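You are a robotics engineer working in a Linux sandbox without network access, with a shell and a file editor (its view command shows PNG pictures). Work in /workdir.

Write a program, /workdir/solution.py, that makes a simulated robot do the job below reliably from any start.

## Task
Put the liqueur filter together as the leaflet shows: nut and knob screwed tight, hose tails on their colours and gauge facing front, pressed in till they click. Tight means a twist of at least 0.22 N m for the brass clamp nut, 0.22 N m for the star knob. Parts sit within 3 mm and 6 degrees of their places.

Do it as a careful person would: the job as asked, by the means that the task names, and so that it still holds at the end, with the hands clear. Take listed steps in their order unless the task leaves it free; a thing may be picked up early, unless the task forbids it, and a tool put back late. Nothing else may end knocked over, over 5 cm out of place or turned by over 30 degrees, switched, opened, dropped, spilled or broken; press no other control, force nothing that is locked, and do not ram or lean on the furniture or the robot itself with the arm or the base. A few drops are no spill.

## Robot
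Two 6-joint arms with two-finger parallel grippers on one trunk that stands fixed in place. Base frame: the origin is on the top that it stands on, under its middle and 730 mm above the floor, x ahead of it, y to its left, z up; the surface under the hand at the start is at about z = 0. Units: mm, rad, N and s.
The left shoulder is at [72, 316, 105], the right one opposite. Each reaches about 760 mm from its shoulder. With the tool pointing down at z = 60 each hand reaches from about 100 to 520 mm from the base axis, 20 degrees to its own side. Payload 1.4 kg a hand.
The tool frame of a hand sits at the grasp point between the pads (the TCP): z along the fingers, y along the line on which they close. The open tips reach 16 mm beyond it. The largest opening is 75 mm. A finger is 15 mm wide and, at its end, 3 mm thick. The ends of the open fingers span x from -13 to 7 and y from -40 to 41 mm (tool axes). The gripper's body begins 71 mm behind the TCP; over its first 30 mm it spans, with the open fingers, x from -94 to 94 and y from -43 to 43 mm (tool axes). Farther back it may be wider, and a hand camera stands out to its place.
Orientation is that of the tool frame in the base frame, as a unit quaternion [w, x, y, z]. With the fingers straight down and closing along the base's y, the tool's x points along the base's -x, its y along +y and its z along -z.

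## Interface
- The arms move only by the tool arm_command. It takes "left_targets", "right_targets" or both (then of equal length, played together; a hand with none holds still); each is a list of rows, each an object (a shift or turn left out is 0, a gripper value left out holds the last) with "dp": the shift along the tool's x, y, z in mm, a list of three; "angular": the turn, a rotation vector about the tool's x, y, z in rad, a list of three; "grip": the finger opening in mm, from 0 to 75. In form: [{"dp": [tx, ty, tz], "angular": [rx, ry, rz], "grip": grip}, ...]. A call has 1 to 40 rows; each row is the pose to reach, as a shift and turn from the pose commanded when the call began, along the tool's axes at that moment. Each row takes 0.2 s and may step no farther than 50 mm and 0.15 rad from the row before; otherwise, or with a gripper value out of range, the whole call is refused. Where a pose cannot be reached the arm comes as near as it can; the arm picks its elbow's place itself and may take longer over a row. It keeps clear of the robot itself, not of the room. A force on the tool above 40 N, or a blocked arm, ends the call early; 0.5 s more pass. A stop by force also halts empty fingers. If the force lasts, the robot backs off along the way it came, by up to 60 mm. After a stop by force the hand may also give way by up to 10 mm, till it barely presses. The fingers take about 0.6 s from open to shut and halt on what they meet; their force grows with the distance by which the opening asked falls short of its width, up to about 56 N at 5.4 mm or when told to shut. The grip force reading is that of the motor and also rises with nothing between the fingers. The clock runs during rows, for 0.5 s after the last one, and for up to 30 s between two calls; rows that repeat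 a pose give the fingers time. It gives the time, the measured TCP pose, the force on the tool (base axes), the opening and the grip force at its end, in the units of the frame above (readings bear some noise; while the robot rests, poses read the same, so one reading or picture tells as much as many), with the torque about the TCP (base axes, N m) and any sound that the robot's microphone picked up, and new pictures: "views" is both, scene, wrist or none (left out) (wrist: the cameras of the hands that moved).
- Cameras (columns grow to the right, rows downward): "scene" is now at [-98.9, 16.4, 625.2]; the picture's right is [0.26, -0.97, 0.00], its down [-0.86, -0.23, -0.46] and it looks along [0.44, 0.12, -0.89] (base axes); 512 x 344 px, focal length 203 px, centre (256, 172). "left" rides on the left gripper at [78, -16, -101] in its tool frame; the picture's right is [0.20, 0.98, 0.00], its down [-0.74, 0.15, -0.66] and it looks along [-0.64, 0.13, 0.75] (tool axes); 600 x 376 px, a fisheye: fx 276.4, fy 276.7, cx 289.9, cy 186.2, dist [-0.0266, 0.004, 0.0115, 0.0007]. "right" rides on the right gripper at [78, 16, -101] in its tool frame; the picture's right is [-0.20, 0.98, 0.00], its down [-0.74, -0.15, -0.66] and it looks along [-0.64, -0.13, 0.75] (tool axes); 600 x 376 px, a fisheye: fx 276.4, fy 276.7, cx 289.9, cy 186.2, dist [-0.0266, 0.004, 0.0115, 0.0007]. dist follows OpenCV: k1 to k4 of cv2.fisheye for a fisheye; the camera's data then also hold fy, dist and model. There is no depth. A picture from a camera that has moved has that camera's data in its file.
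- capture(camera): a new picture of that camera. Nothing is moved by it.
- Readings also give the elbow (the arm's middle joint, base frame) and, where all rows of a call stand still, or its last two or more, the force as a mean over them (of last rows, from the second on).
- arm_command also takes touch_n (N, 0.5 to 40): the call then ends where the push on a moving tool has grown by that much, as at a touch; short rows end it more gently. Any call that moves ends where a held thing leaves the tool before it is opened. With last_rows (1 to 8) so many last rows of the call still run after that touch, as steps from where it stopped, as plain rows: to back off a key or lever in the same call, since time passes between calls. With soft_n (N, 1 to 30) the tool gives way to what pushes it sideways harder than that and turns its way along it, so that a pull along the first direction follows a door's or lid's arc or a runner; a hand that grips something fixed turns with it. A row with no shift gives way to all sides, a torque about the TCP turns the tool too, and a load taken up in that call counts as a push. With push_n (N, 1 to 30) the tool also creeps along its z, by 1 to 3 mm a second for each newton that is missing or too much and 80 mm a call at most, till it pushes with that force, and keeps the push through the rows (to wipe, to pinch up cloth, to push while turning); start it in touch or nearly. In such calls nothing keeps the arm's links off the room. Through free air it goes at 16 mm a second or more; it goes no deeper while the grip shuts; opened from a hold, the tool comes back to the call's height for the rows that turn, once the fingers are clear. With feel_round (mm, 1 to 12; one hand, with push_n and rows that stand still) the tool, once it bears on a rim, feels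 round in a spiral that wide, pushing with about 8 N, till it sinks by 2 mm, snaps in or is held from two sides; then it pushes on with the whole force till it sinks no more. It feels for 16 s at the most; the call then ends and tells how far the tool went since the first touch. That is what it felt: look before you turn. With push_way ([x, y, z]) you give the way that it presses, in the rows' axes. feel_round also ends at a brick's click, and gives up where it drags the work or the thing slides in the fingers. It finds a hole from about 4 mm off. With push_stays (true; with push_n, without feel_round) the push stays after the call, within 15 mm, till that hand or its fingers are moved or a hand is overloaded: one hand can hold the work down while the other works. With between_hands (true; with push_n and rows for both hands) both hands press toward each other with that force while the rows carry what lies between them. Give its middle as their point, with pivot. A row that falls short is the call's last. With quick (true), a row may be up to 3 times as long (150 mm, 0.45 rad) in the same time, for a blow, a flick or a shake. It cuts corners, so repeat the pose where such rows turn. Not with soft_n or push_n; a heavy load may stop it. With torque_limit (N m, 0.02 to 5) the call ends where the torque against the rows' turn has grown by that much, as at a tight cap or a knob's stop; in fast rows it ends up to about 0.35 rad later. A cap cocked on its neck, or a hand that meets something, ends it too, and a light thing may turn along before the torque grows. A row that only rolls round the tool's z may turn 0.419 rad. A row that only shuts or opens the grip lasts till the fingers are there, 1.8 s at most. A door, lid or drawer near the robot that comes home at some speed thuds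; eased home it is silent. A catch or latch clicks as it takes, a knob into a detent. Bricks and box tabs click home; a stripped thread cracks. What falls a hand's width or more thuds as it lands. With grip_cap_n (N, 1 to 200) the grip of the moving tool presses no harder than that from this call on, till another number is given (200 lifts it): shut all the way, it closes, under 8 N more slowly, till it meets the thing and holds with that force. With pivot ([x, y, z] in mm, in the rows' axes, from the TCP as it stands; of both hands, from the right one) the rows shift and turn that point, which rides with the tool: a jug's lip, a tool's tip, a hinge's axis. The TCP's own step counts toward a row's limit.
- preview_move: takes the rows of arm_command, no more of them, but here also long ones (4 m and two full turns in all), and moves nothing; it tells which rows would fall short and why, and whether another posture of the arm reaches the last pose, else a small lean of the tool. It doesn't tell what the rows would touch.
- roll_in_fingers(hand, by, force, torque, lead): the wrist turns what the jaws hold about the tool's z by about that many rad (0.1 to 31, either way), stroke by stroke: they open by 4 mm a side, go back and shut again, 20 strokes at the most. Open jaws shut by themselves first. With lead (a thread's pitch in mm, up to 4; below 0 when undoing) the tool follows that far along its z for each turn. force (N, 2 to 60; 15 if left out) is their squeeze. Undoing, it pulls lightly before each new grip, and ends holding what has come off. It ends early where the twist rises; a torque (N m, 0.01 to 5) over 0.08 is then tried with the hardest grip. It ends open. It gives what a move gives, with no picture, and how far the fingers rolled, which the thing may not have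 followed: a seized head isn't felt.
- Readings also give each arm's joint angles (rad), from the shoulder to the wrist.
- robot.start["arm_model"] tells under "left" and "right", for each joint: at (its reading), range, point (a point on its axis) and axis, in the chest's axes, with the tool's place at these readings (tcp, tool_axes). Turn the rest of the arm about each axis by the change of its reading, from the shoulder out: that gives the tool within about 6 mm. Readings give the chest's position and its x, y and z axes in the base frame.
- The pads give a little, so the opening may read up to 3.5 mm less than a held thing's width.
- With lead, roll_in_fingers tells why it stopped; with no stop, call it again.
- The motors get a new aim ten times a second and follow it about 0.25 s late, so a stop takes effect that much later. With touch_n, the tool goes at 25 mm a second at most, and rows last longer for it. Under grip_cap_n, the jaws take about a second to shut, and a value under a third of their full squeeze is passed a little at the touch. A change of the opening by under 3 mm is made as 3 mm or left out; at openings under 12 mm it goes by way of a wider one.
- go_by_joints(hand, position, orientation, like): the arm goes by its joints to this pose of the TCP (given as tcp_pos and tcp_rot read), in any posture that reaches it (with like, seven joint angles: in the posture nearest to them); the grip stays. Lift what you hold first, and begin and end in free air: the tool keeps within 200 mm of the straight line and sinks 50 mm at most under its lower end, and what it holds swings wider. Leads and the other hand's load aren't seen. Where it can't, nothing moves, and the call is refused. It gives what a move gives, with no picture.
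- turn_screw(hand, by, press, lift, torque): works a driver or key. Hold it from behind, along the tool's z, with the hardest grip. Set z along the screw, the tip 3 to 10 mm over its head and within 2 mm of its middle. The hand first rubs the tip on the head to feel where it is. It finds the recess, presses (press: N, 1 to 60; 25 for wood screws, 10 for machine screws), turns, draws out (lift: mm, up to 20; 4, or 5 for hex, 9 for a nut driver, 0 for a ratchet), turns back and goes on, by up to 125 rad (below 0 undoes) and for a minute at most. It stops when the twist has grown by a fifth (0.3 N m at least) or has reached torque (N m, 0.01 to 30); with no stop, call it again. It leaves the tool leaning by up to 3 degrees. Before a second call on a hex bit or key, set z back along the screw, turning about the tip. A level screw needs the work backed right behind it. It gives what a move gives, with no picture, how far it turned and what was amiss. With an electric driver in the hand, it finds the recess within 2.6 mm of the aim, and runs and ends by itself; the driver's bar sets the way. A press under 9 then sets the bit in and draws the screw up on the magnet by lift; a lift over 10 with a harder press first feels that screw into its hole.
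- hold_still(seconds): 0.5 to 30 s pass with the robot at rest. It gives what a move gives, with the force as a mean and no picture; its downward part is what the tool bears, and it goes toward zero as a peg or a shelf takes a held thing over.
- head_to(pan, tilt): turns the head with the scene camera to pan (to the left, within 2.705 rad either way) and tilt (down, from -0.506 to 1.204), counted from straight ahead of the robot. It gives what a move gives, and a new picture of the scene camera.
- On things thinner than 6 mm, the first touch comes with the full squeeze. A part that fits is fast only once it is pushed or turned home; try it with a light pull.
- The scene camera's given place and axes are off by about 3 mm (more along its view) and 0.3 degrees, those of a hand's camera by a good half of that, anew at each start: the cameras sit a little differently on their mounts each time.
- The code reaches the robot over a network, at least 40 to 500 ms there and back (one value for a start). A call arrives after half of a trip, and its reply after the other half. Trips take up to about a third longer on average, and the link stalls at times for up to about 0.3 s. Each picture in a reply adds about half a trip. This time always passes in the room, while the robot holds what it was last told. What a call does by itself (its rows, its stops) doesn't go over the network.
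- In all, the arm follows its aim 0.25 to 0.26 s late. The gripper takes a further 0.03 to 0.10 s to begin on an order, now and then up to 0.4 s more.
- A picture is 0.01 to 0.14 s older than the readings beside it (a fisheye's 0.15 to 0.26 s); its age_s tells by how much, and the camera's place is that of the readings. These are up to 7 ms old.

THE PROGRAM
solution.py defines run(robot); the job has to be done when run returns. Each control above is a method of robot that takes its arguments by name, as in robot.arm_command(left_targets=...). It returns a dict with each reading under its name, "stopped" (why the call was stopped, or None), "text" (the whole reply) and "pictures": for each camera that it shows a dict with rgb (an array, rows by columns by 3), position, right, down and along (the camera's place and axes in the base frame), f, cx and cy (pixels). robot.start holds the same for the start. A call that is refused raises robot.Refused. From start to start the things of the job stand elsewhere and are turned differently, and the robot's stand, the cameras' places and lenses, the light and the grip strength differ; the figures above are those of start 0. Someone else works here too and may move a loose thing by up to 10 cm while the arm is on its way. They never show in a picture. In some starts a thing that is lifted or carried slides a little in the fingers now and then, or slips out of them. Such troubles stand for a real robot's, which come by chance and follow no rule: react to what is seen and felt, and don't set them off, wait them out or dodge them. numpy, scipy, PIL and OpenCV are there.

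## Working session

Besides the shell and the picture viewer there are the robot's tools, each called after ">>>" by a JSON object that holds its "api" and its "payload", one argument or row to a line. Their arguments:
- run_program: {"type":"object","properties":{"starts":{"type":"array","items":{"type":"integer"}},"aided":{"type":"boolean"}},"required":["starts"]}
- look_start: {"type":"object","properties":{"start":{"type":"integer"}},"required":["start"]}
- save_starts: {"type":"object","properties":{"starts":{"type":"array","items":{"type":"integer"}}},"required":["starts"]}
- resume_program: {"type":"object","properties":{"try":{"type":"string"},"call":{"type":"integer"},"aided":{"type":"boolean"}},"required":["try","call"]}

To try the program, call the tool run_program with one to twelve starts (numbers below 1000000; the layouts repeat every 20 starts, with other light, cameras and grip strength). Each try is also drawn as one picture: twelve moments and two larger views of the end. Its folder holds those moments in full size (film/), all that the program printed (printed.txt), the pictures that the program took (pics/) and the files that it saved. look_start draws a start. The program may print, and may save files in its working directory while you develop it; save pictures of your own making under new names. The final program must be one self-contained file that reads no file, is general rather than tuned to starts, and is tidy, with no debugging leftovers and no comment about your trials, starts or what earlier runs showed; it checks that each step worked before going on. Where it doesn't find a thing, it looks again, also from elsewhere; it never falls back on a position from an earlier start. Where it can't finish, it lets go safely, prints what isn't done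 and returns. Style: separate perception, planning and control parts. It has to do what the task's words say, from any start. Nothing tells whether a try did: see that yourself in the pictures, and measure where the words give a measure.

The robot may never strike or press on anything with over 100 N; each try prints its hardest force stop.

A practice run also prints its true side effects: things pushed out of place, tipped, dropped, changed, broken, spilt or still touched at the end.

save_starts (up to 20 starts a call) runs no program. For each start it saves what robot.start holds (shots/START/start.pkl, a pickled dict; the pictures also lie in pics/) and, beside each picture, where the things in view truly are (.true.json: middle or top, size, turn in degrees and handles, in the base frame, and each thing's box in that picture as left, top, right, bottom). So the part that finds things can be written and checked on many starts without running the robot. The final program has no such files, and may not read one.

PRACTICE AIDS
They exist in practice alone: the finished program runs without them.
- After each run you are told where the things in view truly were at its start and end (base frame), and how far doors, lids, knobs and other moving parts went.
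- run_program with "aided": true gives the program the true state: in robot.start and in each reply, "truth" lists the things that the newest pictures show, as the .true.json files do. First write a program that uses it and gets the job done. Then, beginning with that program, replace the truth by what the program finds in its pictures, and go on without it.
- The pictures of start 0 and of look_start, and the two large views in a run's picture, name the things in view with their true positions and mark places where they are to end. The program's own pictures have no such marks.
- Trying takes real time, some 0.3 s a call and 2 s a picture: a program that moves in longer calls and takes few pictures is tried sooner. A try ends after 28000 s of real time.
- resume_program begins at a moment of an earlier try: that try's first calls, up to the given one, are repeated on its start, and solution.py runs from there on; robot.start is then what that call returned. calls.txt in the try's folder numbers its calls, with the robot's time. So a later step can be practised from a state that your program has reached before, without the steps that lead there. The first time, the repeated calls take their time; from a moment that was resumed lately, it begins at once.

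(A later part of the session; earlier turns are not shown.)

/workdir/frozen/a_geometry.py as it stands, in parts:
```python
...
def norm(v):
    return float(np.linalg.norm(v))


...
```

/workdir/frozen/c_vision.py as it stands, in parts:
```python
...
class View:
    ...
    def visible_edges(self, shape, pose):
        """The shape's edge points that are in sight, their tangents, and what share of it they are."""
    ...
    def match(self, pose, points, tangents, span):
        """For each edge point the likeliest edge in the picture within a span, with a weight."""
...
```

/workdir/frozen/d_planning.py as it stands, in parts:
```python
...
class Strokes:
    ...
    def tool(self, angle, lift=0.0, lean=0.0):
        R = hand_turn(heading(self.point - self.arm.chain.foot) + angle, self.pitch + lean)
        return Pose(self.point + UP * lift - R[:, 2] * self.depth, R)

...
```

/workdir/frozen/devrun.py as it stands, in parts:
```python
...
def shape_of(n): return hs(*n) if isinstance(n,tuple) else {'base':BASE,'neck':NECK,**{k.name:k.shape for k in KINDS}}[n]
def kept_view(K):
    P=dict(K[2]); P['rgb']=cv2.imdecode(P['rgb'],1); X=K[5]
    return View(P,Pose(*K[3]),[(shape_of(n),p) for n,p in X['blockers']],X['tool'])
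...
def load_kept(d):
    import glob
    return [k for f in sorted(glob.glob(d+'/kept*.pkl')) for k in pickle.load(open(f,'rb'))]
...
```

```bash
cd /workdir && sed -n '/^def gauge_shape/,/^$/p;/^def tail_shape/,/^$/p' src/b_models.py; grep -n "PAD_POINT =" src/*.py; echo; sed -n '/STEP 11/,/STEP 12/p' runs/047_start264/log.txt | cut -c1-130 | head -40; echo; sed -n '/STEP 16/,/STEP 17/p' runs/047_start264/log.txt | grep -v " base \| off " | cut -c1-130 | head -60
```

```text
def tail_shape(colour):
    shape = Shape(1.5).tube(5, -12, 0).drum(12, 0, 16, 0.8, colour=colour)
    for low in (16, 22.7, 29.4):
        shape.tube(6.2, low, low + 6.6, top_radius=4.5, rings=False)
    return shape.ring(4.5, 36.6)

def gauge_shape():
    dial = Pose((0, 0, 36.8), spin(EX, 90))
    shape = Shape(1.8).tube(5, -12, 0).prism(circle(9.3, 0, 6)[:, :2], 0, 15.5, colour="gold")
    shape.drum(22.5, -9, 9, 0.7, dial, "dark").ring(19.8, 9.2, dial)
    shape.solids.append(Solid(dial(np.vstack([circle(20.1, 8), circle(20.1, 9.1)])), None, "light"))
    return shape

src/b_models.py:7:PAD_POINT = vec(1.5, 0, 11)

  692 STEP 11 tighten the clamp nut t=692.1
  692 strokes right 0 90
  704 base 0.72 0.55 453 [-1.2  0.8  2.1  0.5  0.4 -0.1] #129
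  720 TROUBLE tighten the clamp nut the clamp nut did not get tight
  729 located 0.86 [214.4  26.2   0. ] -161.54
  729 strokes right 0 90
  737 base 0.69 0.57 467 [-0.8  0.4  2.3  0.5  0.5  0.1] #130
  753 TROUBLE tighten the clamp nut the clamp nut did not get tight
  762 located 0.86 [214.4  26.2   0. ] -161.56
  762 strokes right 0 90
  770 base 0.70 0.56 458 [-0.2 -0.4  1.8  0.5  0.6  0. ] #131
  794 stroke -89 35.80 None [2.9, 1.3, 0.9] 0.06
  811 stroke -89 34.30 None [1.0, 2.2, -0.4] 0.06
  828 stroke -90 34.10 None [1.8, 3.1, 1.5] 0.07
  848 stroke -90 34.10 None [0.5, 0.6, -0.5] 0.06
  867 stroke -90 34.10 None [1.9, 2.9, 1.7] 0.09
  886 stroke -89 34.10 None [1.8, 2.1, 1.1] 0.07
  904 stroke -90 34.10 None [3.1, 4.0, 2.5] 0.12
  922 stroke -89 34.10 None [0.8, 1.3, 1.5] 0.05
  941 stroke -90 34.10 None [1.8, 2.7, 1.6] 0.09
  962 stroke -90 34.10 None [2.4, 3.0, 2.6] 0.10
  982 stroke -90 34.10 None [2.7, 5.1, 2.6] 0.09
 1002 stroke -89 34.10 None [1.8, 2.1, 0.8] 0.12
 1013 stroke 89 33.90 stopped in row 3 (right hand): the torque grew by the amount asked; the commanded pose is now the measured o
 1021 twist 29.80 0.03 0.15 35.80
 1022 twist 28.80 0.03 0.26 35.80
 1024 twist 27.20 0.03 0.35 35.80
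 1025 twist 25.70 0.03 0.45 35.80
 1026 twist 24.20 0.03 0.49 35.80
 1033 STEP 12 put on the bowl t=1032.9

 1506 STEP 16 press in the blue tail t=1506.5
 1506 plan blue tail [ 286.5 -115.4    9. ] right 9.96 (90, 0, 0, (0.0), (0.0), (9.5)) 44 table
 1533 see blue tail 0.78 0.67 1.00 [-0.6  1.4  1.1  3.7  6.2 -0.7] #190
 1538 see blue tail 0.75 0.61 1.00 [-0.3 -0.2 -0.9  0.1  0.2 -0.1] #191
 1543 at [-0.2 -0.2  0.2 -0.4  0.2  0.1]
 1545 width 22.80 29.50
 1547 load 0.65 0.72 [-2.3  0.1  0.3 -0.   0.3  1. ] #192
 1554 load 0.63 0.72 [-0.5 -0.2  0.5 -0.   0.3 -0.1] #193
 1567    TRUE let go blue tail [-0.8 -2.5  1.3] tilt 90 yaw -47 [-2.0, 26.0]
 1567 see blue tail 0.77 0.63 1.00 [-0.6 -1.6 -1.6 -1.8  1.   1.4] #194
 1567 plan blue tail [320.  -80.9   8.6] left 7.86 (-48, 0, 0, (0.0), (0.0), (9.5)) 44 stand
 1586 see blue tail 0.91 0.87 1.00 [-1.3 -7.2  2.8  0.  -0.1 -1.4] #195
 1591 see blue tail 0.83 0.81 1.00 [ 0.5  0.4  1.1  0.  -0.   0.3] #196
 1596 at [-1.5 -0.2 -2.2  0.1  0.1  0.1]
 1597 width 22.50 29.60
 1599 load 0.73 0.70 [ 0.2  0.1 -0.8  0.5  1.2  0.6] #197
 1612 load 0.69 0.71 [ 0.7 -0.3 -0.9 -0.2  0.2 -0.2] #198
 1617 load 0.65 0.69 [-1.5 -1.9 -5.9  1.4 -7.1  1.8] #200
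 1621 load 0.61 0.73 [ -2.6  -2.5  -7.3   1.6 -10.4   3. ] #202
 1627 load 0.67 0.77 [ 7.1  1.5  7.8 -0.9 16.6 -2. ] #204
 1633 load 0.61 0.77 [-3.  -1.8 -3.4  1.5 -7.   2.1] #206
 1633    TRUE lined blue tail [ 2.1 -2.2 65. ] tilt 3 yaw 46 [40.0, 90.0]
 1643 entered 16.23
 1648 pushed 16.77
 1650 load 0.44 0.79 [ 1.1  0.9 -0.1 -1.   1.4 -1.2] #208
 1654 load 0.45 0.80 [ 0.5  0.1 -0.3 -0.2  0.4 -0.2] #210
 1658 load 0.47 0.81 [ 0.8  0.3 -0.8 -0.4  0.5 -0.4] #212
 1662 load 0.44 0.82 [ 0.7 -0.  -0.7 -0.   0.3  0. ] #214
 1666 load 0.51 0.87 [ 6.3 -0.3  2.9  0.2 10.7 -0.2] #216
 1666    TRUE lined blue tail [ 8.1  0.1 65. ] tilt 7 yaw 46 [39.0, 91.0]
 1680 entered 21.57
 1685 pushed 23.89
 1687 load 0.53 0.88 [ 0.2  0.2  0.3 -0.3  0.5 -0.2] #218
 1692 load 0.50 0.87 [ 0.1 -0.   0.   0.   0.1  0. ] #220
 1696 load 0.51 0.87 [-0.1 -0.  -0.1  0.  -0.1  0. ] #222
 1701 load 0.50 0.87 [-0.1 -0.1  0.1  0.1 -0.1  0.1] #224
 1705 load 0.65 0.82 [-3.2 -2.2 -4.5  1.9 -8.4  2.1] #226
 1705    TRUE lined blue tail [ 1.8 -3.2 64. ] tilt 5 yaw 46 [39.0, 90.0]
 1715 entered 16.57
 1720 pushed 17.28
 1722 load 0.51 0.84 [ 0.7  0.8  1.4 -0.8  1.9 -0.6] #228
 1726 load 0.55 0.84 [ 1.2  0.3 -1.  -0.6  0.9 -0.5] #230
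 1730 load 0.59 0.86 [ 0.3  0.1 -0.2 -0.3  0.4 -0.2] #232
 1735 load 0.59 0.86 [ 0.1  0.1 -0.1 -0.1  0.1 -0.1] #234
 1739 load 0.57 0.86 [-0.  -0.   0.   0.   0.1  0. ] #236
 1739    TRUE lined blue tail [-0.1  0.6 57. ] tilt 2 yaw 46 [32.0, 82.0]
 1746 entered 16.84
 1750 pushed 17.60
 1753 load 0.58 0.85 [-0.   0.  -0.   0.  -0.1  0. ] #238
 1757 load 0.56 0.85 [-0.  -0.  -0.1  0.  -0.1 -0. ] #240
 1762 load 0.56 0.85 [-0.  0.  0.  0. -0.  0.] #242
 1766 load 0.60 0.86 [ 0.1 -0.  -0.2 -0.  -0.1 -0.1] #244
 1770 load 0.59 0.86 [-0.   0.  -0.   0.   0.1  0. ] #246
 1770    TRUE lined blue tail [ 0.8  0.3 56. ] tilt 2 yaw 46 [31.0, 80.0]
 1777 entered 16.18
 1782 pushed 17.08
 1784 load 0.55 0.86 [ 0.1 -0.  -0.1  0.1 -0.2  0. ] #248
 1788 load 0.57 0.85 [-0.   0.   0.1 -0.  -0.1 -0. ] #250
 1793 load 0.56 0.86 [ 0.2 -0.  -0.2 -0.1 -0.1 -0.1] #252
 1797 load 0.56 0.85 [-0.2  0.   0.2  0.  -0.   0. ] #254
```

```bash
cd /workdir && sed -n '/STEP 3 /,/STEP 4/p' runs/047_start273/log.txt | cut -c1-130 | head -30; echo; grep -B9 -A1 STOPPED runs/047_start260/log.txt | cut -c1-130;  grep -B9 -A1 STOPPED runs/047_start276/log.txt | cut -c1-130; grep -B5 -A3 STOPPED runs/047_start265/log.txt | cut -c1-130
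```

```text
  294 STEP 3 stack drain disc 1 t=294.3
  294 plan drain disc [415.9  19.5  10.1] right 0.20 (20, 0, 0, (0.0), (0.0), (8.5)) 75 direct
  299 see drain disc 0.94 0.97 1.00 [ 2.  10.1  4.   0.1  0.1 -0. ] #36
  304 see drain disc 0.93 0.92 1.00 [-0.1 -0.2  0.7  0.1  0.2  0. ] #37
  309 at [-1.2 -0.4  0.4 -0.1  0.1  0.1]
  311 width 56.80 30.90
  313 load 0.84 0.84 [ 0.1  0.1  0.  -0.3 -0.2  0.1] #38
  318 load 0.80 0.84 [ 0.1 -0.  -0.2 -0.1  0.1  0. ] #39
  318 base 0.35 0.70 570 [ 5.8 21.  10.6  1.5  0.4  0.6] #40
  318 TROUBLE stack drain disc 1 the base is not where it was
  324 load 0.70 0.84 [-0.2 -0.   0.4  0.2  0.1 -0.1] #41
  325 located 0.71 [ 331.9 -142.7    0.1] 104.10
  330 load 0.80 0.84 [ 0.2  0.  -0.4 -0.2 -0.1  0.1] #42
  330 base 0.76 0.56 454 [-6.4  2.2  1.3  0.   0.3 -0.2] #43
  334 load 0.81 0.84 [-0.1  0.   0.1 -0.1 -0.1  0. ] #44
  334 base 0.75 0.60 494 [-0.5  0.1  0.5  0.2  0.5 -0.1] #45
  334 off [ 0.3  0.5 -0.3 -0.  -0.1  0.1]
  334    TRUE lined drain disc [  1.   -0.2 174. ] tilt 0 yaw -30 [169.0, 179.0]
  339 load 0.78 0.84 [ 0.1  0.  -0.2  0.1  0.  -0. ] #46
  339 down 148.54 0.25 0.52 [0.3, -0.3, -0.9]
  360 load 0.79 0.84 [-0.1  0.1  0.1 -0.1 -0.4  0. ] #47
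  360 down 90.40 0.30 0.38 [1.1, 1.3, 1.9]
  363    TRUE let go drain disc [ 0.2  1.  57. ] tilt 0 yaw -30 [52.0, 62.0]
  363 base 0.75 0.67 546 [0.4 0.4 0.8 0.2 0.1 0.1] #48
  363 seated 0.91 0.79 1.00 [-0.8  0.3  0.2 -0.2  0.3  0.1] #49
  363 STEP 4 stack filter pad 1 t=363.3

  237 load 0.74 0.84 [ 0.1 -0.  -0.2 -0.   0.1  0. ] #45
  237 base 0.71 0.52 423 [-0.4 -0.4  0.5 -0.1  0.3 -0.2] #46
  237 off [-1.1  0.1 -2.6  0.2  0.5  0. ]
  241 load 0.74 0.84 [-0.3  0.1  0.7 -0.1  0.1  0. ] #47
  241 base 0.68 0.49 400 [ 0.6  0.8  0.3 -0.   0.3  0.1] #48
  241 off [ 0.1 -0.5  0.4 -0.  -0.1 -0.2]
  241    TRUE lined filter pad [  0.1  -1.  172. ] tilt 0 yaw 134 [170.0, 174.0]
  245 load 0.72 0.84 [ 0.2  0.  -0.5 -0.1  0.1  0. ] #49
  245 down 148.29 0.91 0.35 [-1.4, 0.6, -1.4]
  249 STOPPED stopped in row 17 (left hand): the held thing left the tool; the commanded pose is now the measured one
  250 TROUBLE stack filter pad 1 the hand with the filter pad was stopped
  410 base 0.82 0.52 448 [-0.2  0.4  0.4 -0.   0.3  0.1] #64
  410 seated 0.89 0.79 0.69 [-0.2  0.4 -0.3 -0.1  0.1  0. ] #65
  410 STEP 6 stack filter pad 2 t=409.5
  410 plan filter pad [336.7 104.   16.5] right 0.27 (20, 0, 0, (0.0), (0.0), (3.0)) 75 direct
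  416 see filter pad 0.87 0.80 1.00 [-2.8  2.   6.1  0.2 -0.  -0. ] #66
  420 see filter pad 0.90 0.89 1.00 [-0.5  0.   0.3  0.1  0.   0. ] #67
  425 at [ 0.9 -0.9  1.3 -0.1 -0.1 -0. ]
  428 width 53.00 11.20
  430 load 0.83 0.85 [ 1.4 -0.1  1.2  0.  -0.1 -0. ] #68
  436 STOPPED stopped in row 6 (right hand): the held thing left the tool; the commanded pose is now the measured one
  437 short stopped in row 6 (right hand): the held thing left the tool; the commanded pose is now the measured one []
  143 haul [-16.2   1.5   0. ] [ 0.1  1.9  3.9  1.5  0.6 -1.8] 15.60 [16.0, -1.1, -6.7]
  146 haul [-16.2   0.9   0. ] [ 1.8  2.9  4.9  2.   0.4 -2.1] 15.60 [17.3, 2.8, -8.3]
  158 located 0.77 [158.8   2.6  -0.1] 44.72
  158 spot [158.8   2.6   0. ] 44.72 [ 10. -40.   0.] 8.28
  165 base 0.83 0.86 684 [ 1.6 -2.5  2.7 -0.3  0.5 -0.4] #21
  170 STOPPED stopped in row 17 (left hand): the force on the tool passed its limit at 40 N (the readings are from after the stop)
  177 haul [ 2.  -8.8  0. ] [-2.3  4.9  2.1 -0.1  1.5  1.6] 15.60 [-5.0, 14.9, -5.9]
  179 haul [  2.7 -10.2   0. ] [-2.2  5.1  3.   0.   1.3  1.4] 15.60 [-4.9, 16.2, -3.3]
  190 located 0.78 [168.  -38.2  -0.1] 45.75
```

```bash
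cd /workdir && awk '$2>690 && $2<800' runs/047_start264/trace.txt | cut -c1-170; sed -n '/STEP 10/,/STEP 11/p' runs/047_start264/log.txt | tail -5| cut -c1-130;  awk '$2>155 && $2<180' runs/047_start265/trace.txt | cut -c1-170; python3 show.py 047s264:129,197,198,200,202,204,206,208,236 3 400
```

```text
188 692.1 arm_ l n7  -> p[200.3  35.8 178.1] w47.8 g0 F[ 0.2  0.  -2.8] T[-0.04, -0.02, -0.08]  
189 694.5 arm_ l n6  -> p[178.3  76.2 216.5] w47.8 g0 F[ 0.1 -0.4 -2.6] T[-0.03, -0.03, 0.04]  
190 698.6 arm_ l n17  -> p[221.  465.6 205.2] w47.8 g0 F[2.1 0.  1.2] T[0.05, 0.01, 0.02]  
191 702.5 arm_ r n16  -> p[184.3  -1.6 157.8] w58.0 g0 F[-2.1 -4.2 -2.7] T[0.04, -0.02, -0.03]  
192 704.4 arm_ r n6  -> p[200.4  42.1 150.5] w58.0 g0 F[-1.1 -2.5 -1.7] T[0.04, -0.03, 0.04]  
193 709.1 arm_ r n19  -> p[202.1  41.8 126.1] w58.0 g0 F[0.7 1.2 1.5] T[-0.03, -0.04, -0.03]  
194 712.4 arm_ r n13  -> p[199.2  44.1 125.1] w58.0 g0 F[-0.1  0.8  1.2] T[0.03, -0.05, -0.03]  
195 713.6 arm_ r n1 {'grip_cap_n': 15} -> p[198.7  43.9 125.1] w52.8 g15 F[-0.2  1.1 -0.1] T[-0.04, -0.03, -0.02]  
196 714.7 arm_ r n1  -> p[198.7  43.1 125. ] w57.9 g0 F[ 0.9  0.4 -0.3] T[0.01, -0.04, -0.04]  
197 718.2 arm_ r n14  -> p[202.6  40.9 125.3] w57.9 g0 F[0.7 2.5 1.6] T[-0.05, 0.01, 0.05]  
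198 720.3 arm_ r n7  -> p[210.8  58.4 166.9] w57.9 g0 F[-1.9 -3.  -2.3] T[-0.01, -0.03, 0.06]  
199 721.3 go_b l n0  -> p[221.1 465.7 205.2] w47.8 g0 F[-0.8 -0.7  0.5] T[0.03, 0.05, -0.04]  
200 723.3 arm_ r n6  -> p[215.9  69.4 237.2] w57.9 g0 F[1.1 2.5 2.3] T[0.0, -0.03, -0.03]  
201 727.4 arm_ r n17  -> p[ 284.3 -407.5  212.6] w57.9 g0 F[ 2.6 -1.5  1.8] T[0.01, -0.02, 0.02]  
202 728.2 go_b r n0  -> p[ 284.4 -407.4  212.4] w57.9 g0 F[-0.4  0.1 -0.3] T[-0.03, -0.01, 0.01]  
204 735.0 arm_ r n16  -> p[179.1   0.5 159.8] w57.9 g0 F[-0.4 -3.2 -2.2] T[0.01, -0.01, -0.05]  
205 736.9 arm_ r n6  -> p[202.6  41.  150.7] w57.9 g0 F[-1.6 -3.8 -2. ] T[0.05, 0.0, -0.01]  
206 741.5 arm_ r n19  -> p[201.3  41.4 126.4] w57.9 g0 F[-0.6 -0.4  0.2] T[0.01, 0.05, 0.03]  
207 745.0 arm_ r n14  -> p[195.8  44.4 125.2] w57.9 g0 F[1.5 2.3 1.6] T[0.0, -0.03, -0.02]  
208 746.3 arm_ r n1 {'grip_cap_n': 15} -> p[196.   45.3 125.4] w52.6 g16 F[-0.3  0.1  0.1] T[0.02, -0.02, -0.01]  
209 747.4 arm_ r n1  -> p[196.   45.4 125.8] w57.7 g0 F[1.1 1.5 0.4] T[0.0, -0.01, 0.0]  
210 750.9 arm_ r n14  -> p[203.4  40.9 125.1] w57.7 g0 F[-1.4 -3.9 -2.5] T[0.03, -0.01, 0.04]  
211 753.0 arm_ r n7  -> p[214.4  62.8 169.4] w57.7 g0 F[-1.3 -3.6 -2.1] T[0.07, -0.05, 0.03]  
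212 753.9 go_b l n0  -> p[221.1 465.6 205.1] w47.8 g0 F[-0.4 -0.8 -0.2] T[-0.01, 0.04, 0.03]  
213 756.1 arm_ r n6  -> p[220.6  71.2 239.5] w57.7 g0 F[0.8 4.5 3.5] T[0.0, 0.0, -0.04]  
214 760.2 arm_ r n17  -> p[ 285.4 -405.7  211.4] w57.7 g0 F[ 1.6 -0.7  0.6] T[0.0, 0.03, 0.01]  
215 761.0 go_b r n0  -> p[ 285.5 -406.   211.2] w57.7 g0 F[0.3 0.9 0.6] T[-0.02, 0.0, 0.04]  
217 767.7 arm_ r n16  -> p[178.4   1.3 159.1] w57.7 g0 F[-0.3 -0.7 -0.2] T[0.06, -0.01, 0.0]  
218 769.6 arm_ r n6  -> p[201.4  40.9 150.3] w57.7 g0 F[-2.2 -2.9 -1.7] T[0.08, 0.01, -0.02]  
219 774.2 arm_ r n19  -> p[201.3  40.4 122.4] w57.7 g0 F[-1.  -1.7 -1.4] T[-0.01, -0.03, -0.01]  
220 777.9 arm_ r n15  -> p[201.4  42.  126.7] w57.7 g0 F[0.5 0.5 1. ] T[-0.02, 0.0, 0.01]  
221 781.4 arm_ r n14  -> p[197.1  43.7 127.4] w57.7 g0 F[0.7 2.8 0.6] T[0.03, -0.02, -0.01]  
222 783.7 arm_ r n1 {'grip_cap_n': 15} -> p[197.1  45.6 126.7] w35.9 g13 F[0.9 1.3 0.1] T[-0.02, 0.07, -0.04]  
223 794.4 arm_ r n32 {'torque_limit': 0.2} -> p[205.9  41.7 127. ] w35.8 g12 F[2.9 1.3 0.9] T[-0.02, -0.03, 0.06]  
224 795.5 arm_ r n1  -> p[205.4  41.2 127.1] w51.7 g0 F[1.2 1.  1. ] T[-0.01, -0.04, 0.0]  
  684 down 149.88 0.68 0.64 [-0.2, 0.3, -1.5]
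  692    TRUE let go clamp nut [  0.   0. 121.] tilt 0 yaw 174 [114.0, 128.0]
  692 base 0.80 0.45 380 [ 0.2  0.2  1.7 -0.5  0.4 -0.1] #127
  692 seated 0.74 0.77 1.00 [ 0.4 -0.5  0.  -0.1 -0.1  0.2] #128
  692 STEP 11 tighten the clamp nut t=692.1
42 156.6 arm_ r n17  -> p[ 265.  -399.1  203.2] w59.7 g0 F[-1.1  0.8 -1.9] T[-0.07, -0.03, -0.07]  
44 165.2 arm_ l n20  -> p[141.6  64.9 125.4] w49.9 g0 F[ 1.6 -1.3  1.8] T[0.05, 0.03, 0.01]  
45 169.5 arm_ l n25  -> p[162.8   9.7  67.9] w49.9 g0 F[-0.2  0.2  0.9] T[0.01, 0.01, 0.0] stopped in row 17 (left hand): the force on the tool passed its limit at 40 N (
46 170.5 go_b l n0  -> p[162.9   9.7  67.9] w49.9 g0 F[-0.1  1.1  0.2] T[-0.01, -0.02, -0.01]  {'stops so far': '1, the hardest at 40 N'}
47 172.1 arm_ l n1 {'grip_cap_n': 200} -> p[164.2  10.2  68. ] w15.6 g59 F[ 1.  -0.2  0.9] T[-0.01, 0.15, -0.01]  {'stops so far': '1, the hardest at 40 N'}
48 174.3 arm_ l n7  -> p[162.9   7.3  70.5] w15.6 g59 F[-0.6  6.5 -7.1] T[-0.18, 0.28, -0.02]  {'stops so far': '1, the hardest at 40 N'}
49 176.7 arm_ l n8  -> p[170.6 -26.6  72.5] w15.6 g59 F[-5.  14.9 -5.9] T[-0.8, -0.29, 0.27]  {'stops so far': '1, the hardest at 40 N'}
50 178.6 arm_ l n5  -> p[173.1 -34.9  73.4] w15.6 g59 F[-4.9 16.2 -3.3] T[-0.31, 0.09, 0.21]  {'stops so far': '1, the hardest at 40 N'}
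```

View /workdir/v/a.png

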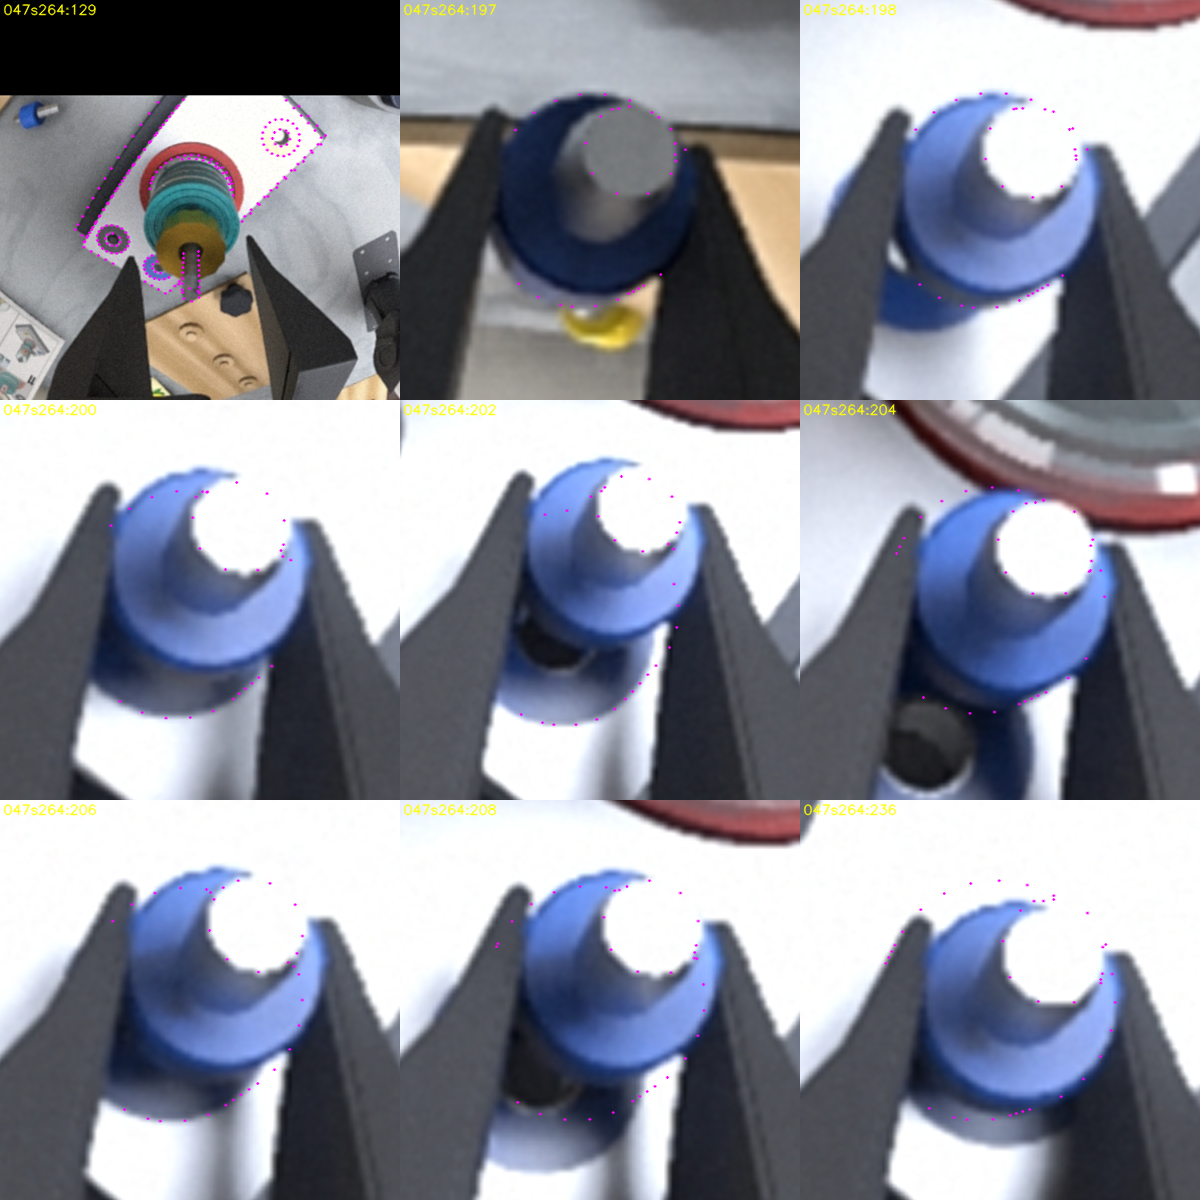

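```bash
cd /workdir && sed -n '/^class Strokes/,$p' src/d_planning.py; cat > t60.py <<'E'
import sys,glob,re,pickle
from devrun import *
def persist(before,after,shape,held):
    points,tangents,_=before.visible_edges(shape,before.tool@held)
    if len(points)<8: return 0
    (a,_,wa),(b,_,wb)=(v.match(v.tool@held,points,tangents,3) for v in (before,after))
    return float((wa*wb*(np.linalg.norm(a-b,axis=1)<0.8)).sum()/(wa*wa).sum())
rows=[]
for d in sorted(sum([glob.glob('runs/%s_start*'%r) for r in sys.argv[1:]],[])):
    try: KK=load_kept(d); L=open(d+'/log.txt').read().split('\n')
    except Exception as e: continue
    prev=None
    for l in L:
        if ' width ' in l: prev=None
        m=re.match(r' *\d+ load ([\d.]+) ([\d.]+) \[(.*)\] #(\d+)',l)
        if not m: continue
        i=int(m[4]); K=KK[i]; v=kept_view(K); n,p=K[5]['items'][0]; mv=np.array(m[3].split(),float)
        if prev: rows.append((d[5:8]+'s'+d[14:],prev[0],i,n,persist(prev[1],v,shape_of(n),prev[2]),prev[3],float(m[1]),norm(mv[:3]),norm(mv[3:])))
        prev=(i,v,v.tool.inv@p,float(m[1]))
pickle.dump(rows,open('v/persist.pkl','wb'))
for n in sorted({r[3] for r in rows}): print(n,len([r for r in rows if r[3]==n]),np.percentile([r[4] for r in rows if r[3]==n],[0,2,10,50]).round(2).tolist())
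for r in sorted(rows,key=lambda r:r[4]):
    if r[4]<.55 or r[8]>4 or r[7]>5: print('%s:%d,%d %s keep %.2f sup %.2f>%.2f mv %.1f rot %.1f'%r)
E
timeout 550 python3 t60.py 043 044 046 047
```

```text
class Strokes:
    """How a hand turns something about the upright through a point: the sweep of its azimuth in degrees."""

    arm: object
    point: np.ndarray
    depth: float
    pitch: float
    sweep: float = 0.0
    cost: float = 0.0

    def tool(self, angle, lift=0.0, lean=0.0):
        R = hand_turn(heading(self.point - self.arm.chain.foot) + angle, self.pitch + lean)
        return Pose(self.point + UP * lift - R[:, 2] * self.depth, R)

    @property
    def angle(self):
        return wrap(heading(self.arm.pose.R[:, 1]) - 90 - heading(self.point - self.arm.chain.foot))

    def arc(self, end, sink=0.0):
        """Joint waypoints from where the tool is to an angle."""
        stops = np.linspace((self.angle, 0), (end, -sink), int(abs(end - self.angle) / 5) + 2)[1:]
        path = [self.arm.joints(self.tool(angle, lift), -0.04) for angle, lift in stops]
        if any(q is None for q in path):
            raise Trouble("a turn of the hand is out of reach")
        return path


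def plan_strokes(world, arms, point, depth):
    """The strokes with the widest sweep and the least lean."""
    options = []
    for arm in arms:
        space = Space(world, arm, other_parked=True)
        for pitch in (0, 6, 12, 18, 24, 30):
            strokes = Strokes(arm, point, depth, pitch)
            for sweep in range(10, 91, 10):
                postures = [arm.joints(strokes.tool(angle), 0.03) for angle in (0, sweep, -sweep)]
                if any(q is None or space.self_gap(q, 58) < 8 for q in postures):
                    break
                strokes.sweep = sweep
                strokes.cost = 90 / sweep + pitch / 8 + posture_cost(arm, postures[0])
            options.append(strokes if strokes.sweep >= 20 else None)
    if not cheapest(options):
        raise Trouble("no hand can turn anything on the rod")
    return cheapest(options)


def footprint_gaps(base, points):
    """How far points are from the base's foot; negative under it."""
    beyond = np.abs(base.inv(points)[:, :2]) - (115, 65)
    return np.linalg.norm(np.maximum(beyond, 0), axis=1) + np.minimum(beyond.max(1), 0)


def spot_cost(arms, base):
    """What speaks against assembling the filter with the base at a pose."""
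    def outside(value, low, high):
        return max(low - value, value - high, 0) / 20

    near, far = sorted(norm(base.p - arm.chain.foot) for arm in arms)
    ports = [flat(base(port)) for port in PORTS.values()]
    reach = sum(min(outside(norm(port - arm.chain.foot), 210, 350) for arm in arms) ** 2 for port in ports) / 2
    cramped = sum(outside(norm(port), 120, np.inf) ** 2 for port in ports) * 3
    return outside(near, 245, 295) ** 2 + 0.03 * outside(far, 0, 420) ** 2 + reach + cramped


def pressable(world, arms, base):
    """Whether the hands could press in all the fittings if the filter stood at a pose."""
    ahead = copy(world)
    ahead.base = base
    ahead.parts = [Part(kind, base @ Pose(UP * height), True) for kind, height in ((BOWL, BOWL_SEAT), (KNOB, KNOB_SEAT))]
    spaces = [Space(ahead, arm, other_parked=True) for arm in arms]
    for kind in FITTINGS:
        choice = {grasp.family: grasp for grasp in grasps(kind) if grasp.cost < 0.6}.values()
        if not any(placing(space, grasp.held, grasp.width, port_goal(kind)) for grasp in choice for space in spaces):
            return False
    return True


def base_shift(world, arms):
    """The base's next shift on a free way to the best spot, and how much better that spot is."""
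    start = world.base
    parts = [part.pose(part.kind.shape.hull) for part in world.parts if not part.mounted]
    points = np.vstack(parts + [pose(shape.points) for shape, pose in world.boards + world.fixtures] + [circle(50)])
    least = np.minimum(footprint_gaps(start, points) - 4, 18)

    @lru_cache(maxsize=None)
    def clear(x, y):
        return (footprint_gaps(start.shifted((x, y, 0)), points) >= least).all()

    def passable(a, b):
        return all(clear(*np.round(point / 5) * 5) for point in np.linspace(a, b, int(norm(b - a) / 10) + 2))

    def cost(spot):
        return spot_cost(arms, spot) + sum(6 * shortfall(footprint_gaps(spot, part).min(), 55) for part in parts)

    shifts = np.mgrid[-280:60:10, -200:201:10].reshape(2, -1).T.astype(float)
    costs = vec(*[cost(start.shifted((*shift, 0))) + norm(shift) / 200 for shift in shifts])
    present = cost(start) + 20 * (not pressable(world, arms, start))
    for shift in shifts[np.argsort(costs)][:np.sum(costs < present)]:
        spot = start.shifted((*shift, 0))
        bends = (shift, shift * [1, 0], shift * [0.7, 0], shift * [0, 1]) if clear(*shift) else ()
        bend = next((bend for bend in bends if passable(0 * shift, bend) and passable(bend, shift)), None)
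        if bend is not None and pressable(world, arms, spot):
            return vec(*(bend if norm(bend) > 20 else shift), 0), present - cost(spot)
    return np.zeros(3), 0.0


def sleeve_hold(spot, R):
    """The tool's pose that has the base's sleeve deep between the pads."""
    return Pose(spot + UP * 84 - R @ vec(-4, 0, -6), R)


def haul_grip(world, arms, spot):
    """The arm and the tool's axes for sliding the base to a spot, with the pull along the pads."""
    options, way = [], unit(spot - world.base.p)
    for arm in arms:
        space = Space(world, arm, other_parked=True)
        for azimuth in range(-120, 121, 10):
            R = hand_turn(azimuth, 46)
            tools = [sleeve_hold(p, R) for p in (world.base.p, (world.base.p + spot) / 2, spot + way * 35)]
            postures = [arm.joints(tool, 0.2) for tool in (tools[0].shifted(-R[:, 2] * 80), *tools)]
            if all(q is not None for q in postures) and min(space.gap(q, 50) for q in postures[:2]) > 3:
                cost = max(posture_cost(arm, q) for q in postures) + (R[:, 1] @ way) ** 2
                options.append((cost + 4 * shortfall(min(space.self_gap(q, 16) for q in postures), 25), arm, R))
    if not options:
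        raise Trouble("the base is out of reach")
    return min(options, key=lambda option: option[0])[1:]Traceback (most recent call last):
  File "/workdir/t60.py", line 17, in <module>
    i=int(m[4]); K=KK[i]; v=kept_view(K); n,p=K[5]['items'][0]; mv=np.array(m[3].split(),float)
                   ~~^^^
IndexError: list index out of range
```

```bash
cd /workdir && sed -i 's/        if not m: continue/        if not m or int(m[4])>=len(KK): continue/' t60.py && timeout 570 python3 t60.py 043 044 046 047
```

```text
blue tail 70 [0.39, 0.51, 0.64, 0.88]
bowl 49 [0.18, 0.32, 0.62, 0.77]
clamp nut 34 [0.63, 0.75, 0.83, 0.94]
drain disc 561 [0.09, 0.28, 0.64, 0.84]
filter pad 210 [0.06, 0.12, 0.26, 0.8]
gauge 449 [0.76, 0.83, 0.91, 0.97]
seal 58 [0.1, 0.14, 0.58, 0.84]
star knob 18 [0.16, 0.34, 0.75, 0.92]
yellow tail 41 [0.46, 0.48, 0.75, 0.88]
046s253:122,123 filter pad keep 0.06 sup 0.66>0.86 mv 2.3 rot 5.0
046s253:123,124 filter pad keep 0.07 sup 0.86>0.58 mv 6.1 rot 15.6
046s253:131,132 filter pad keep 0.08 sup 0.88>0.79 mv 5.2 rot 2.2
044s211:91,92 drain disc keep 0.09 sup 0.79>0.83 mv 1.8 rot 0.2
046s253:179,181 drain disc keep 0.10 sup 0.79>0.83 mv 1.9 rot 5.9
047s279:29,30 seal keep 0.10 sup 0.84>0.80 mv 3.4 rot 1.3
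046s253:130,131 filter pad keep 0.10 sup 0.75>0.88 mv 0.8 rot 0.2
047s273:110,111 filter pad keep 0.12 sup 0.73>0.79 mv 1.5 rot 13.9
046s249:50,51 filter pad keep 0.12 sup 0.81>0.62 mv 1.2 rot 14.6
046s245:173,174 drain disc keep 0.13 sup 0.77>0.85 mv 1.4 rot 0.4
046s253:57,58 filter pad keep 0.14 sup 0.80>0.68 mv 0.4 rot 4.4
046s247:29,31 seal keep 0.14 sup 0.84>0.77 mv 6.4 rot 3.3
044s218:57,58 filter pad keep 0.14 sup 0.78>0.47 mv 14.4 rot 28.0
046s253:113,114 filter pad keep 0.15 sup 0.69>0.67 mv 1.5 rot 5.1
046s247:219,220 drain disc keep 0.15 sup 0.76>0.78 mv 4.0 rot 19.8
046s245:36,38 seal keep 0.16 sup 0.69>0.74 mv 6.5 rot 2.6
046s253:121,122 filter pad keep 0.16 sup 0.65>0.66 mv 2.5 rot 5.2
047s265:95,96 filter pad keep 0.16 sup 0.81>0.76 mv 2.4 rot 0.5
047s273:159,160 star knob keep 0.16 sup 0.78>0.76 mv 1.7 rot 0.3
044s211:41,42 drain disc keep 0.16 sup 0.79>0.63 mv 3.4 rot 7.3
046s245:195,196 drain disc keep 0.18 sup 0.74>0.89 mv 4.6 rot 0.3
047s264:147,149 bowl keep 0.18 sup 0.52>0.51 mv 3.5 rot 1.1
046s245:90,91 filter pad keep 0.19 sup 0.81>0.75 mv 0.3 rot 5.1
046s245:66,67 filter pad keep 0.20 sup 0.78>0.64 mv 2.3 rot 14.7
046s253:112,113 filter pad keep 0.21 sup 0.49>0.69 mv 1.4 rot 3.7
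047s273:74,75 filter pad keep 0.21 sup 0.79>0.78 mv 2.9 rot 1.1
046s240:47,48 filter pad keep 0.22 sup 0.76>0.66 mv 0.7 rot 5.8
046s240:69,70 filter pad keep 0.22 sup 0.85>0.58 mv 1.1 rot 0.9
046s247:161,162 drain disc keep 0.23 sup 0.74>0.77 mv 0.8 rot 0.1
046s253:114,115 filter pad keep 0.23 sup 0.67>0.72 mv 2.7 rot 7.0
047s260:72,73 filter pad keep 0.24 sup 0.70>0.65 mv 1.2 rot 0.5
046s253:166,167 drain disc keep 0.24 sup 0.71>0.74 mv 0.8 rot 1.4
047s276:51,52 filter pad keep 0.24 sup 0.80>0.68 mv 1.6 rot 0.7
047s264:104,105 drain disc keep 0.25 sup 0.79>0.80 mv 1.8 rot 2.2
046s253:81,82 filter pad keep 0.25 sup 0.79>0.39 mv 2.0 rot 0.4
046s249:127,128 drain disc keep 0.26 sup 0.78>0.77 mv 2.3 rot 0.1
047s276:111,112 filter pad keep 0.26 sup 0.81>0.75 mv 3.1 rot 0.8
044s218:87,88 drain disc keep 0.27 sup 0.87>0.76 mv 2.5 rot 0.2
046s244:94,95 drain disc keep 0.27 sup 0.77>0.75 mv 1.5 rot 5.1
044s218:98,99 filter pad keep 0.28 sup 0.75>0.66 mv 1.8 rot 0.0
047s279:80,81 filter pad keep 0.28 sup 0.83>0.66 mv 3.4 rot 4.0
046s245:119,120 filter pad keep 0.31 sup 0.79>0.72 mv 0.7 rot 0.4
046s249:155,156 drain disc keep 0.31 sup 0.75>0.74 mv 0.7 rot 0.1
046s249:94,95 filter pad keep 0.32 sup 0.76>0.76 mv 0.7 rot 3.4
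047s279:141,142 bowl keep 0.32 sup 0.49>0.46 mv 3.1 rot 1.4
046s244:105,106 filter pad keep 0.34 sup 0.84>0.74 mv 1.1 rot 1.1
046s245:103,104 drain disc keep 0.35 sup 0.86>0.70 mv 0.9 rot 1.8
047s260:105,106 drain disc keep 0.38 sup 0.86>0.55 mv 1.0 rot 0.2
046s253:164,165 drain disc keep 0.38 sup 0.72>0.67 mv 0.2 rot 1.3
046s249:181,182 drain disc keep 0.38 sup 0.86>0.72 mv 0.8 rot 0.1
047s264:256,258 blue tail keep 0.39 sup 0.54>0.58 mv 1.5 rot 3.8
046s253:152,153 drain disc keep 0.40 sup 0.62>0.57 mv 2.1 rot 1.0
046s244:81,82 filter pad keep 0.40 sup 0.83>0.80 mv 1.1 rot 1.1
046s253:153,154 drain disc keep 0.41 sup 0.57>0.61 mv 1.1 rot 1.3
046s244:55,56 filter pad keep 0.42 sup 0.85>0.75 mv 0.6 rot 1.1
047s273:94,95 drain disc keep 0.42 sup 0.66>0.62 mv 0.4 rot 0.4
046s253:88,89 filter pad keep 0.44 sup 0.55>0.54 mv 0.4 rot 0.4
046s247:44,45 drain disc keep 0.45 sup 0.80>0.76 mv 0.4 rot 1.5
046s244:869,870 yellow tail keep 0.46 sup 0.78>0.68 mv 1.9 rot 2.3
047s273:28,30 seal keep 0.46 sup 0.78>0.76 mv 0.4 rot 0.5
047s265:84,85 drain disc keep 0.46 sup 0.84>0.76 mv 0.5 rot 0.4
047s264:39,40 drain disc keep 0.46 sup 0.84>0.74 mv 0.6 rot 0.7
046s244:139,140 bowl keep 0.47 sup 0.45>0.51 mv 1.7 rot 1.2
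047s279:63,65 drain disc keep 0.47 sup 0.81>0.76 mv 0.6 rot 4.6
046s253:107,108 filter pad keep 0.47 sup 0.67>0.63 mv 2.0 rot 0.7
047s279:218,219 blue tail keep 0.48 sup 0.55>0.60 mv 1.6 rot 0.5
046s247:159,160 drain disc keep 0.49 sup 0.80>0.74 mv 0.5 rot 0.2
047s264:283,284 yellow tail keep 0.49 sup 0.73>0.63 mv 1.5 rot 2.9
046s249:164,165 drain disc keep 0.49 sup 0.73>0.73 mv 0.5 rot 0.1
043s210:46,47 drain disc keep 0.49 sup 0.82>0.65 mv 2.4 rot 0.2
046s247:82,83 filter pad keep 0.50 sup 0.76>0.67 mv 2.3 rot 1.4
044s218:24,26 seal keep 0.51 sup 0.84>0.70 mv 0.3 rot 0.4
047s264:292,294 yellow tail keep 0.51 sup 0.62>0.57 mv 1.9 rot 1.2
047s264:80,81 drain disc keep 0.51 sup 0.79>0.80 mv 0.4 rot 0.3
047s260:124,125 bowl keep 0.52 sup 0.45>0.45 mv 1.9 rot 0.7
044s218:76,77 filter pad keep 0.53 sup 0.63>0.58 mv 0.4 rot 0.1
046s253:124,125 filter pad keep 0.53 sup 0.58>0.67 mv 1.0 rot 0.7
043s210:72,73 filter pad keep 0.53 sup 0.73>0.64 mv 0.6 rot 0.2
046s253:86,88 filter pad keep 0.54 sup 0.68>0.55 mv 1.1 rot 0.5
046s249:146,147 drain disc keep 0.54 sup 0.76>0.76 mv 0.6 rot 0.1
046s253:116,117 filter pad keep 0.55 sup 0.85>0.59 mv 1.5 rot 0.6
046s249:110,111 drain disc keep 0.56 sup 0.71>0.89 mv 1.8 rot 10.9
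047s264:200,202 blue tail keep 0.56 sup 0.65>0.61 mv 8.1 rot 10.9
047s264:204,206 blue tail keep 0.58 sup 0.67>0.61 mv 4.9 rot 7.5
046s245:125,126 drain disc keep 0.65 sup 0.62>0.82 mv 1.6 rot 13.1
047s264:202,204 blue tail keep 0.66 sup 0.61>0.67 mv 10.7 rot 16.7
047s264:198,200 blue tail keep 0.66 sup 0.69>0.65 mv 6.4 rot 7.5
046s253:82,83 filter pad keep 0.68 sup 0.39>0.81 mv 0.9 rot 9.3
046s253:219,220 drain disc keep 0.84 sup 0.85>0.83 mv 2.5 rot 5.4
046s249:101,103 drain disc keep 0.91 sup 0.67>0.79 mv 3.3 rot 13.6
047s260:152,153 gauge keep 0.94 sup 0.72>0.90 mv 8.4 rot 13.4
047s264:214,216 blue tail keep 0.94 sup 0.44>0.51 mv 6.9 rot 10.7
046s240:100,102 drain disc keep 0.95 sup 0.72>0.90 mv 5.0 rot 0.2
047s264:224,226 blue tail keep 1.00 sup 0.50>0.65 mv 5.9 rot 8.9
```

```bash
cd /workdir && for d in runs/04[3467]_start*; do echo -n "${d:5:3}s${d:14}: "; grep -E "plan (gauge|blue|yellow)|TRUE lined (gauge|blue|yellow)|entered|pushed" $d/log.txt | sed -E 's/^ *[0-9]+ +//; s/^plan (.)[a-z ]*\[.*\] (l|r)[a-z]* [0-9.]+ \((-?[0-9]+), ([0-9]+), (-?[0-9]+).*/ |\1\3,\4,\5/; s/TRUE lined.*tilt ([0-9]+).*/t\1/; s/entered (-?[0-9]+).*/e\1/; s/pushed (-?[0-9]+).*/p\1/' | tr '\n' ' ' | cut -c1-230; echo; done | grep '|'
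```

```text
043s208:  |g0,90,-8 t0 e2 plan blue tail [ 248.2 -346.3   14.6] right 8.53 (62, 9.5) 44 stand t5 e5 plan blue tail [ 378.2 -165.8   51.7] right 4.65 (-10, 9.5) 44 direct t0 e8 p6 plan yellow tail [ 254.8 -486.5   23.7] right 3.52 (0, 9.5) 
044s212:  |g0,90,-15 plan gauge [ 230.2 -264.4   40. ] right 8.30 (28, 180) 40 stand t1 e11 p11 t1 e11 p11 t1 e11 p11 t0 e11 p11 t1 e11 p11 t1 e11 p11 t1 e2 plan gauge [307.7  13.1  63.3] right 5.36 (35, 180) 40 stand t0 e0  |g20,90,-15 t9
044s215:  |g-10,90,-8 t0 e3 plan blue tail [ 214.6 -368.7   29.9] right 3.69 (0, 9.5) 44 direct t1 e7 p5 plan yellow tail [ 219.1 -440.    28.8] right 3.48 (0, 9.5) 44 direct t1 e7 p6 
046s244:  |g28,270,0  |g-10,90,0 t2 e9 p9 t2 e10 p10 t1 e10 p10 t2 e9 p10 t2 e10 p10 t0 e9 p10 t1 e9 p10 t2 e9 p10 t2 e10 p10 t1 e10 p10 t2 e10 p10 t1 e9 p10 t2 e9 p9 t2 e10 p10 t1 e9 p10 t2 e9 p9 t2 e10 p10 t1 e9 p10 t2 e9 p10 t1 e10 p10 
047s260:  |g10,180,0 t12 e9 p9 t12 e9 p9 t12 e9 p9 t12 e8 p9 t12 e7 p8 t12 e9 p9 t12 e8 p9 t12 e8 p8 t12 e9 p9 t12 e9 p9 t12 e8 p8 t12 e9 p9 t12 e8 p9 t12 e8 p8 t12 e8 p9 t11 e8 p8 t12 e8 p9 t12 e8 p9 t12 e8 p9 t12 e9 p9 t12 e8 p9 t12 e8 p
047s264:  |g-10,90,-15 t0 e9 p9 t0 e3  |b90,0,0  |b-48,0,0 t3 e16 p16 t7 e21 p23 t5 e16 p17 t2 e16 p17 t2 e16 p17 t3 e16 p17  |b-20,0,0  |b-52,0,0 t1 e7 p5  |b0,0,0 t2 e6 p4  |y62,0,0 t9 e10 p11 t6 e7 p7  |y0,0,0 t1 e8 p5 
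047s265:  |g-105,270,-25  |g-56,270,0 t0 e2  |g10,90,-8 t1 e2  |b90,0,0  |b-52,0,0 t1 e9 p7  |b-10,0,0 t2 e6 p4  |y0,0,0 t1 e7 p4 
047s273:  |g-10,270,-8 t0 e3  |b62,0,0 t5 e5  |b0,0,0 t2 e6 p4  |y0,0,0 t2 e8 p5 
047s276:  |g0,90,-8 t0 e3  |b75,0,0  |b59,0,0 t3 e7 p6  |y0,0,0 t2 e7 p4 
047s279:  |g105,270,25  |g-62,90,0 t1 e3  |g-10,270,-15 t0 e3  |b-62,0,0  |b90,0,0  |b90,0,0  |b59,0,0 t6 e8 p7  |b0,0,0  |b28,0,0 t1 e8 p6  |y-10,0,0 t2 e9 p4 
```

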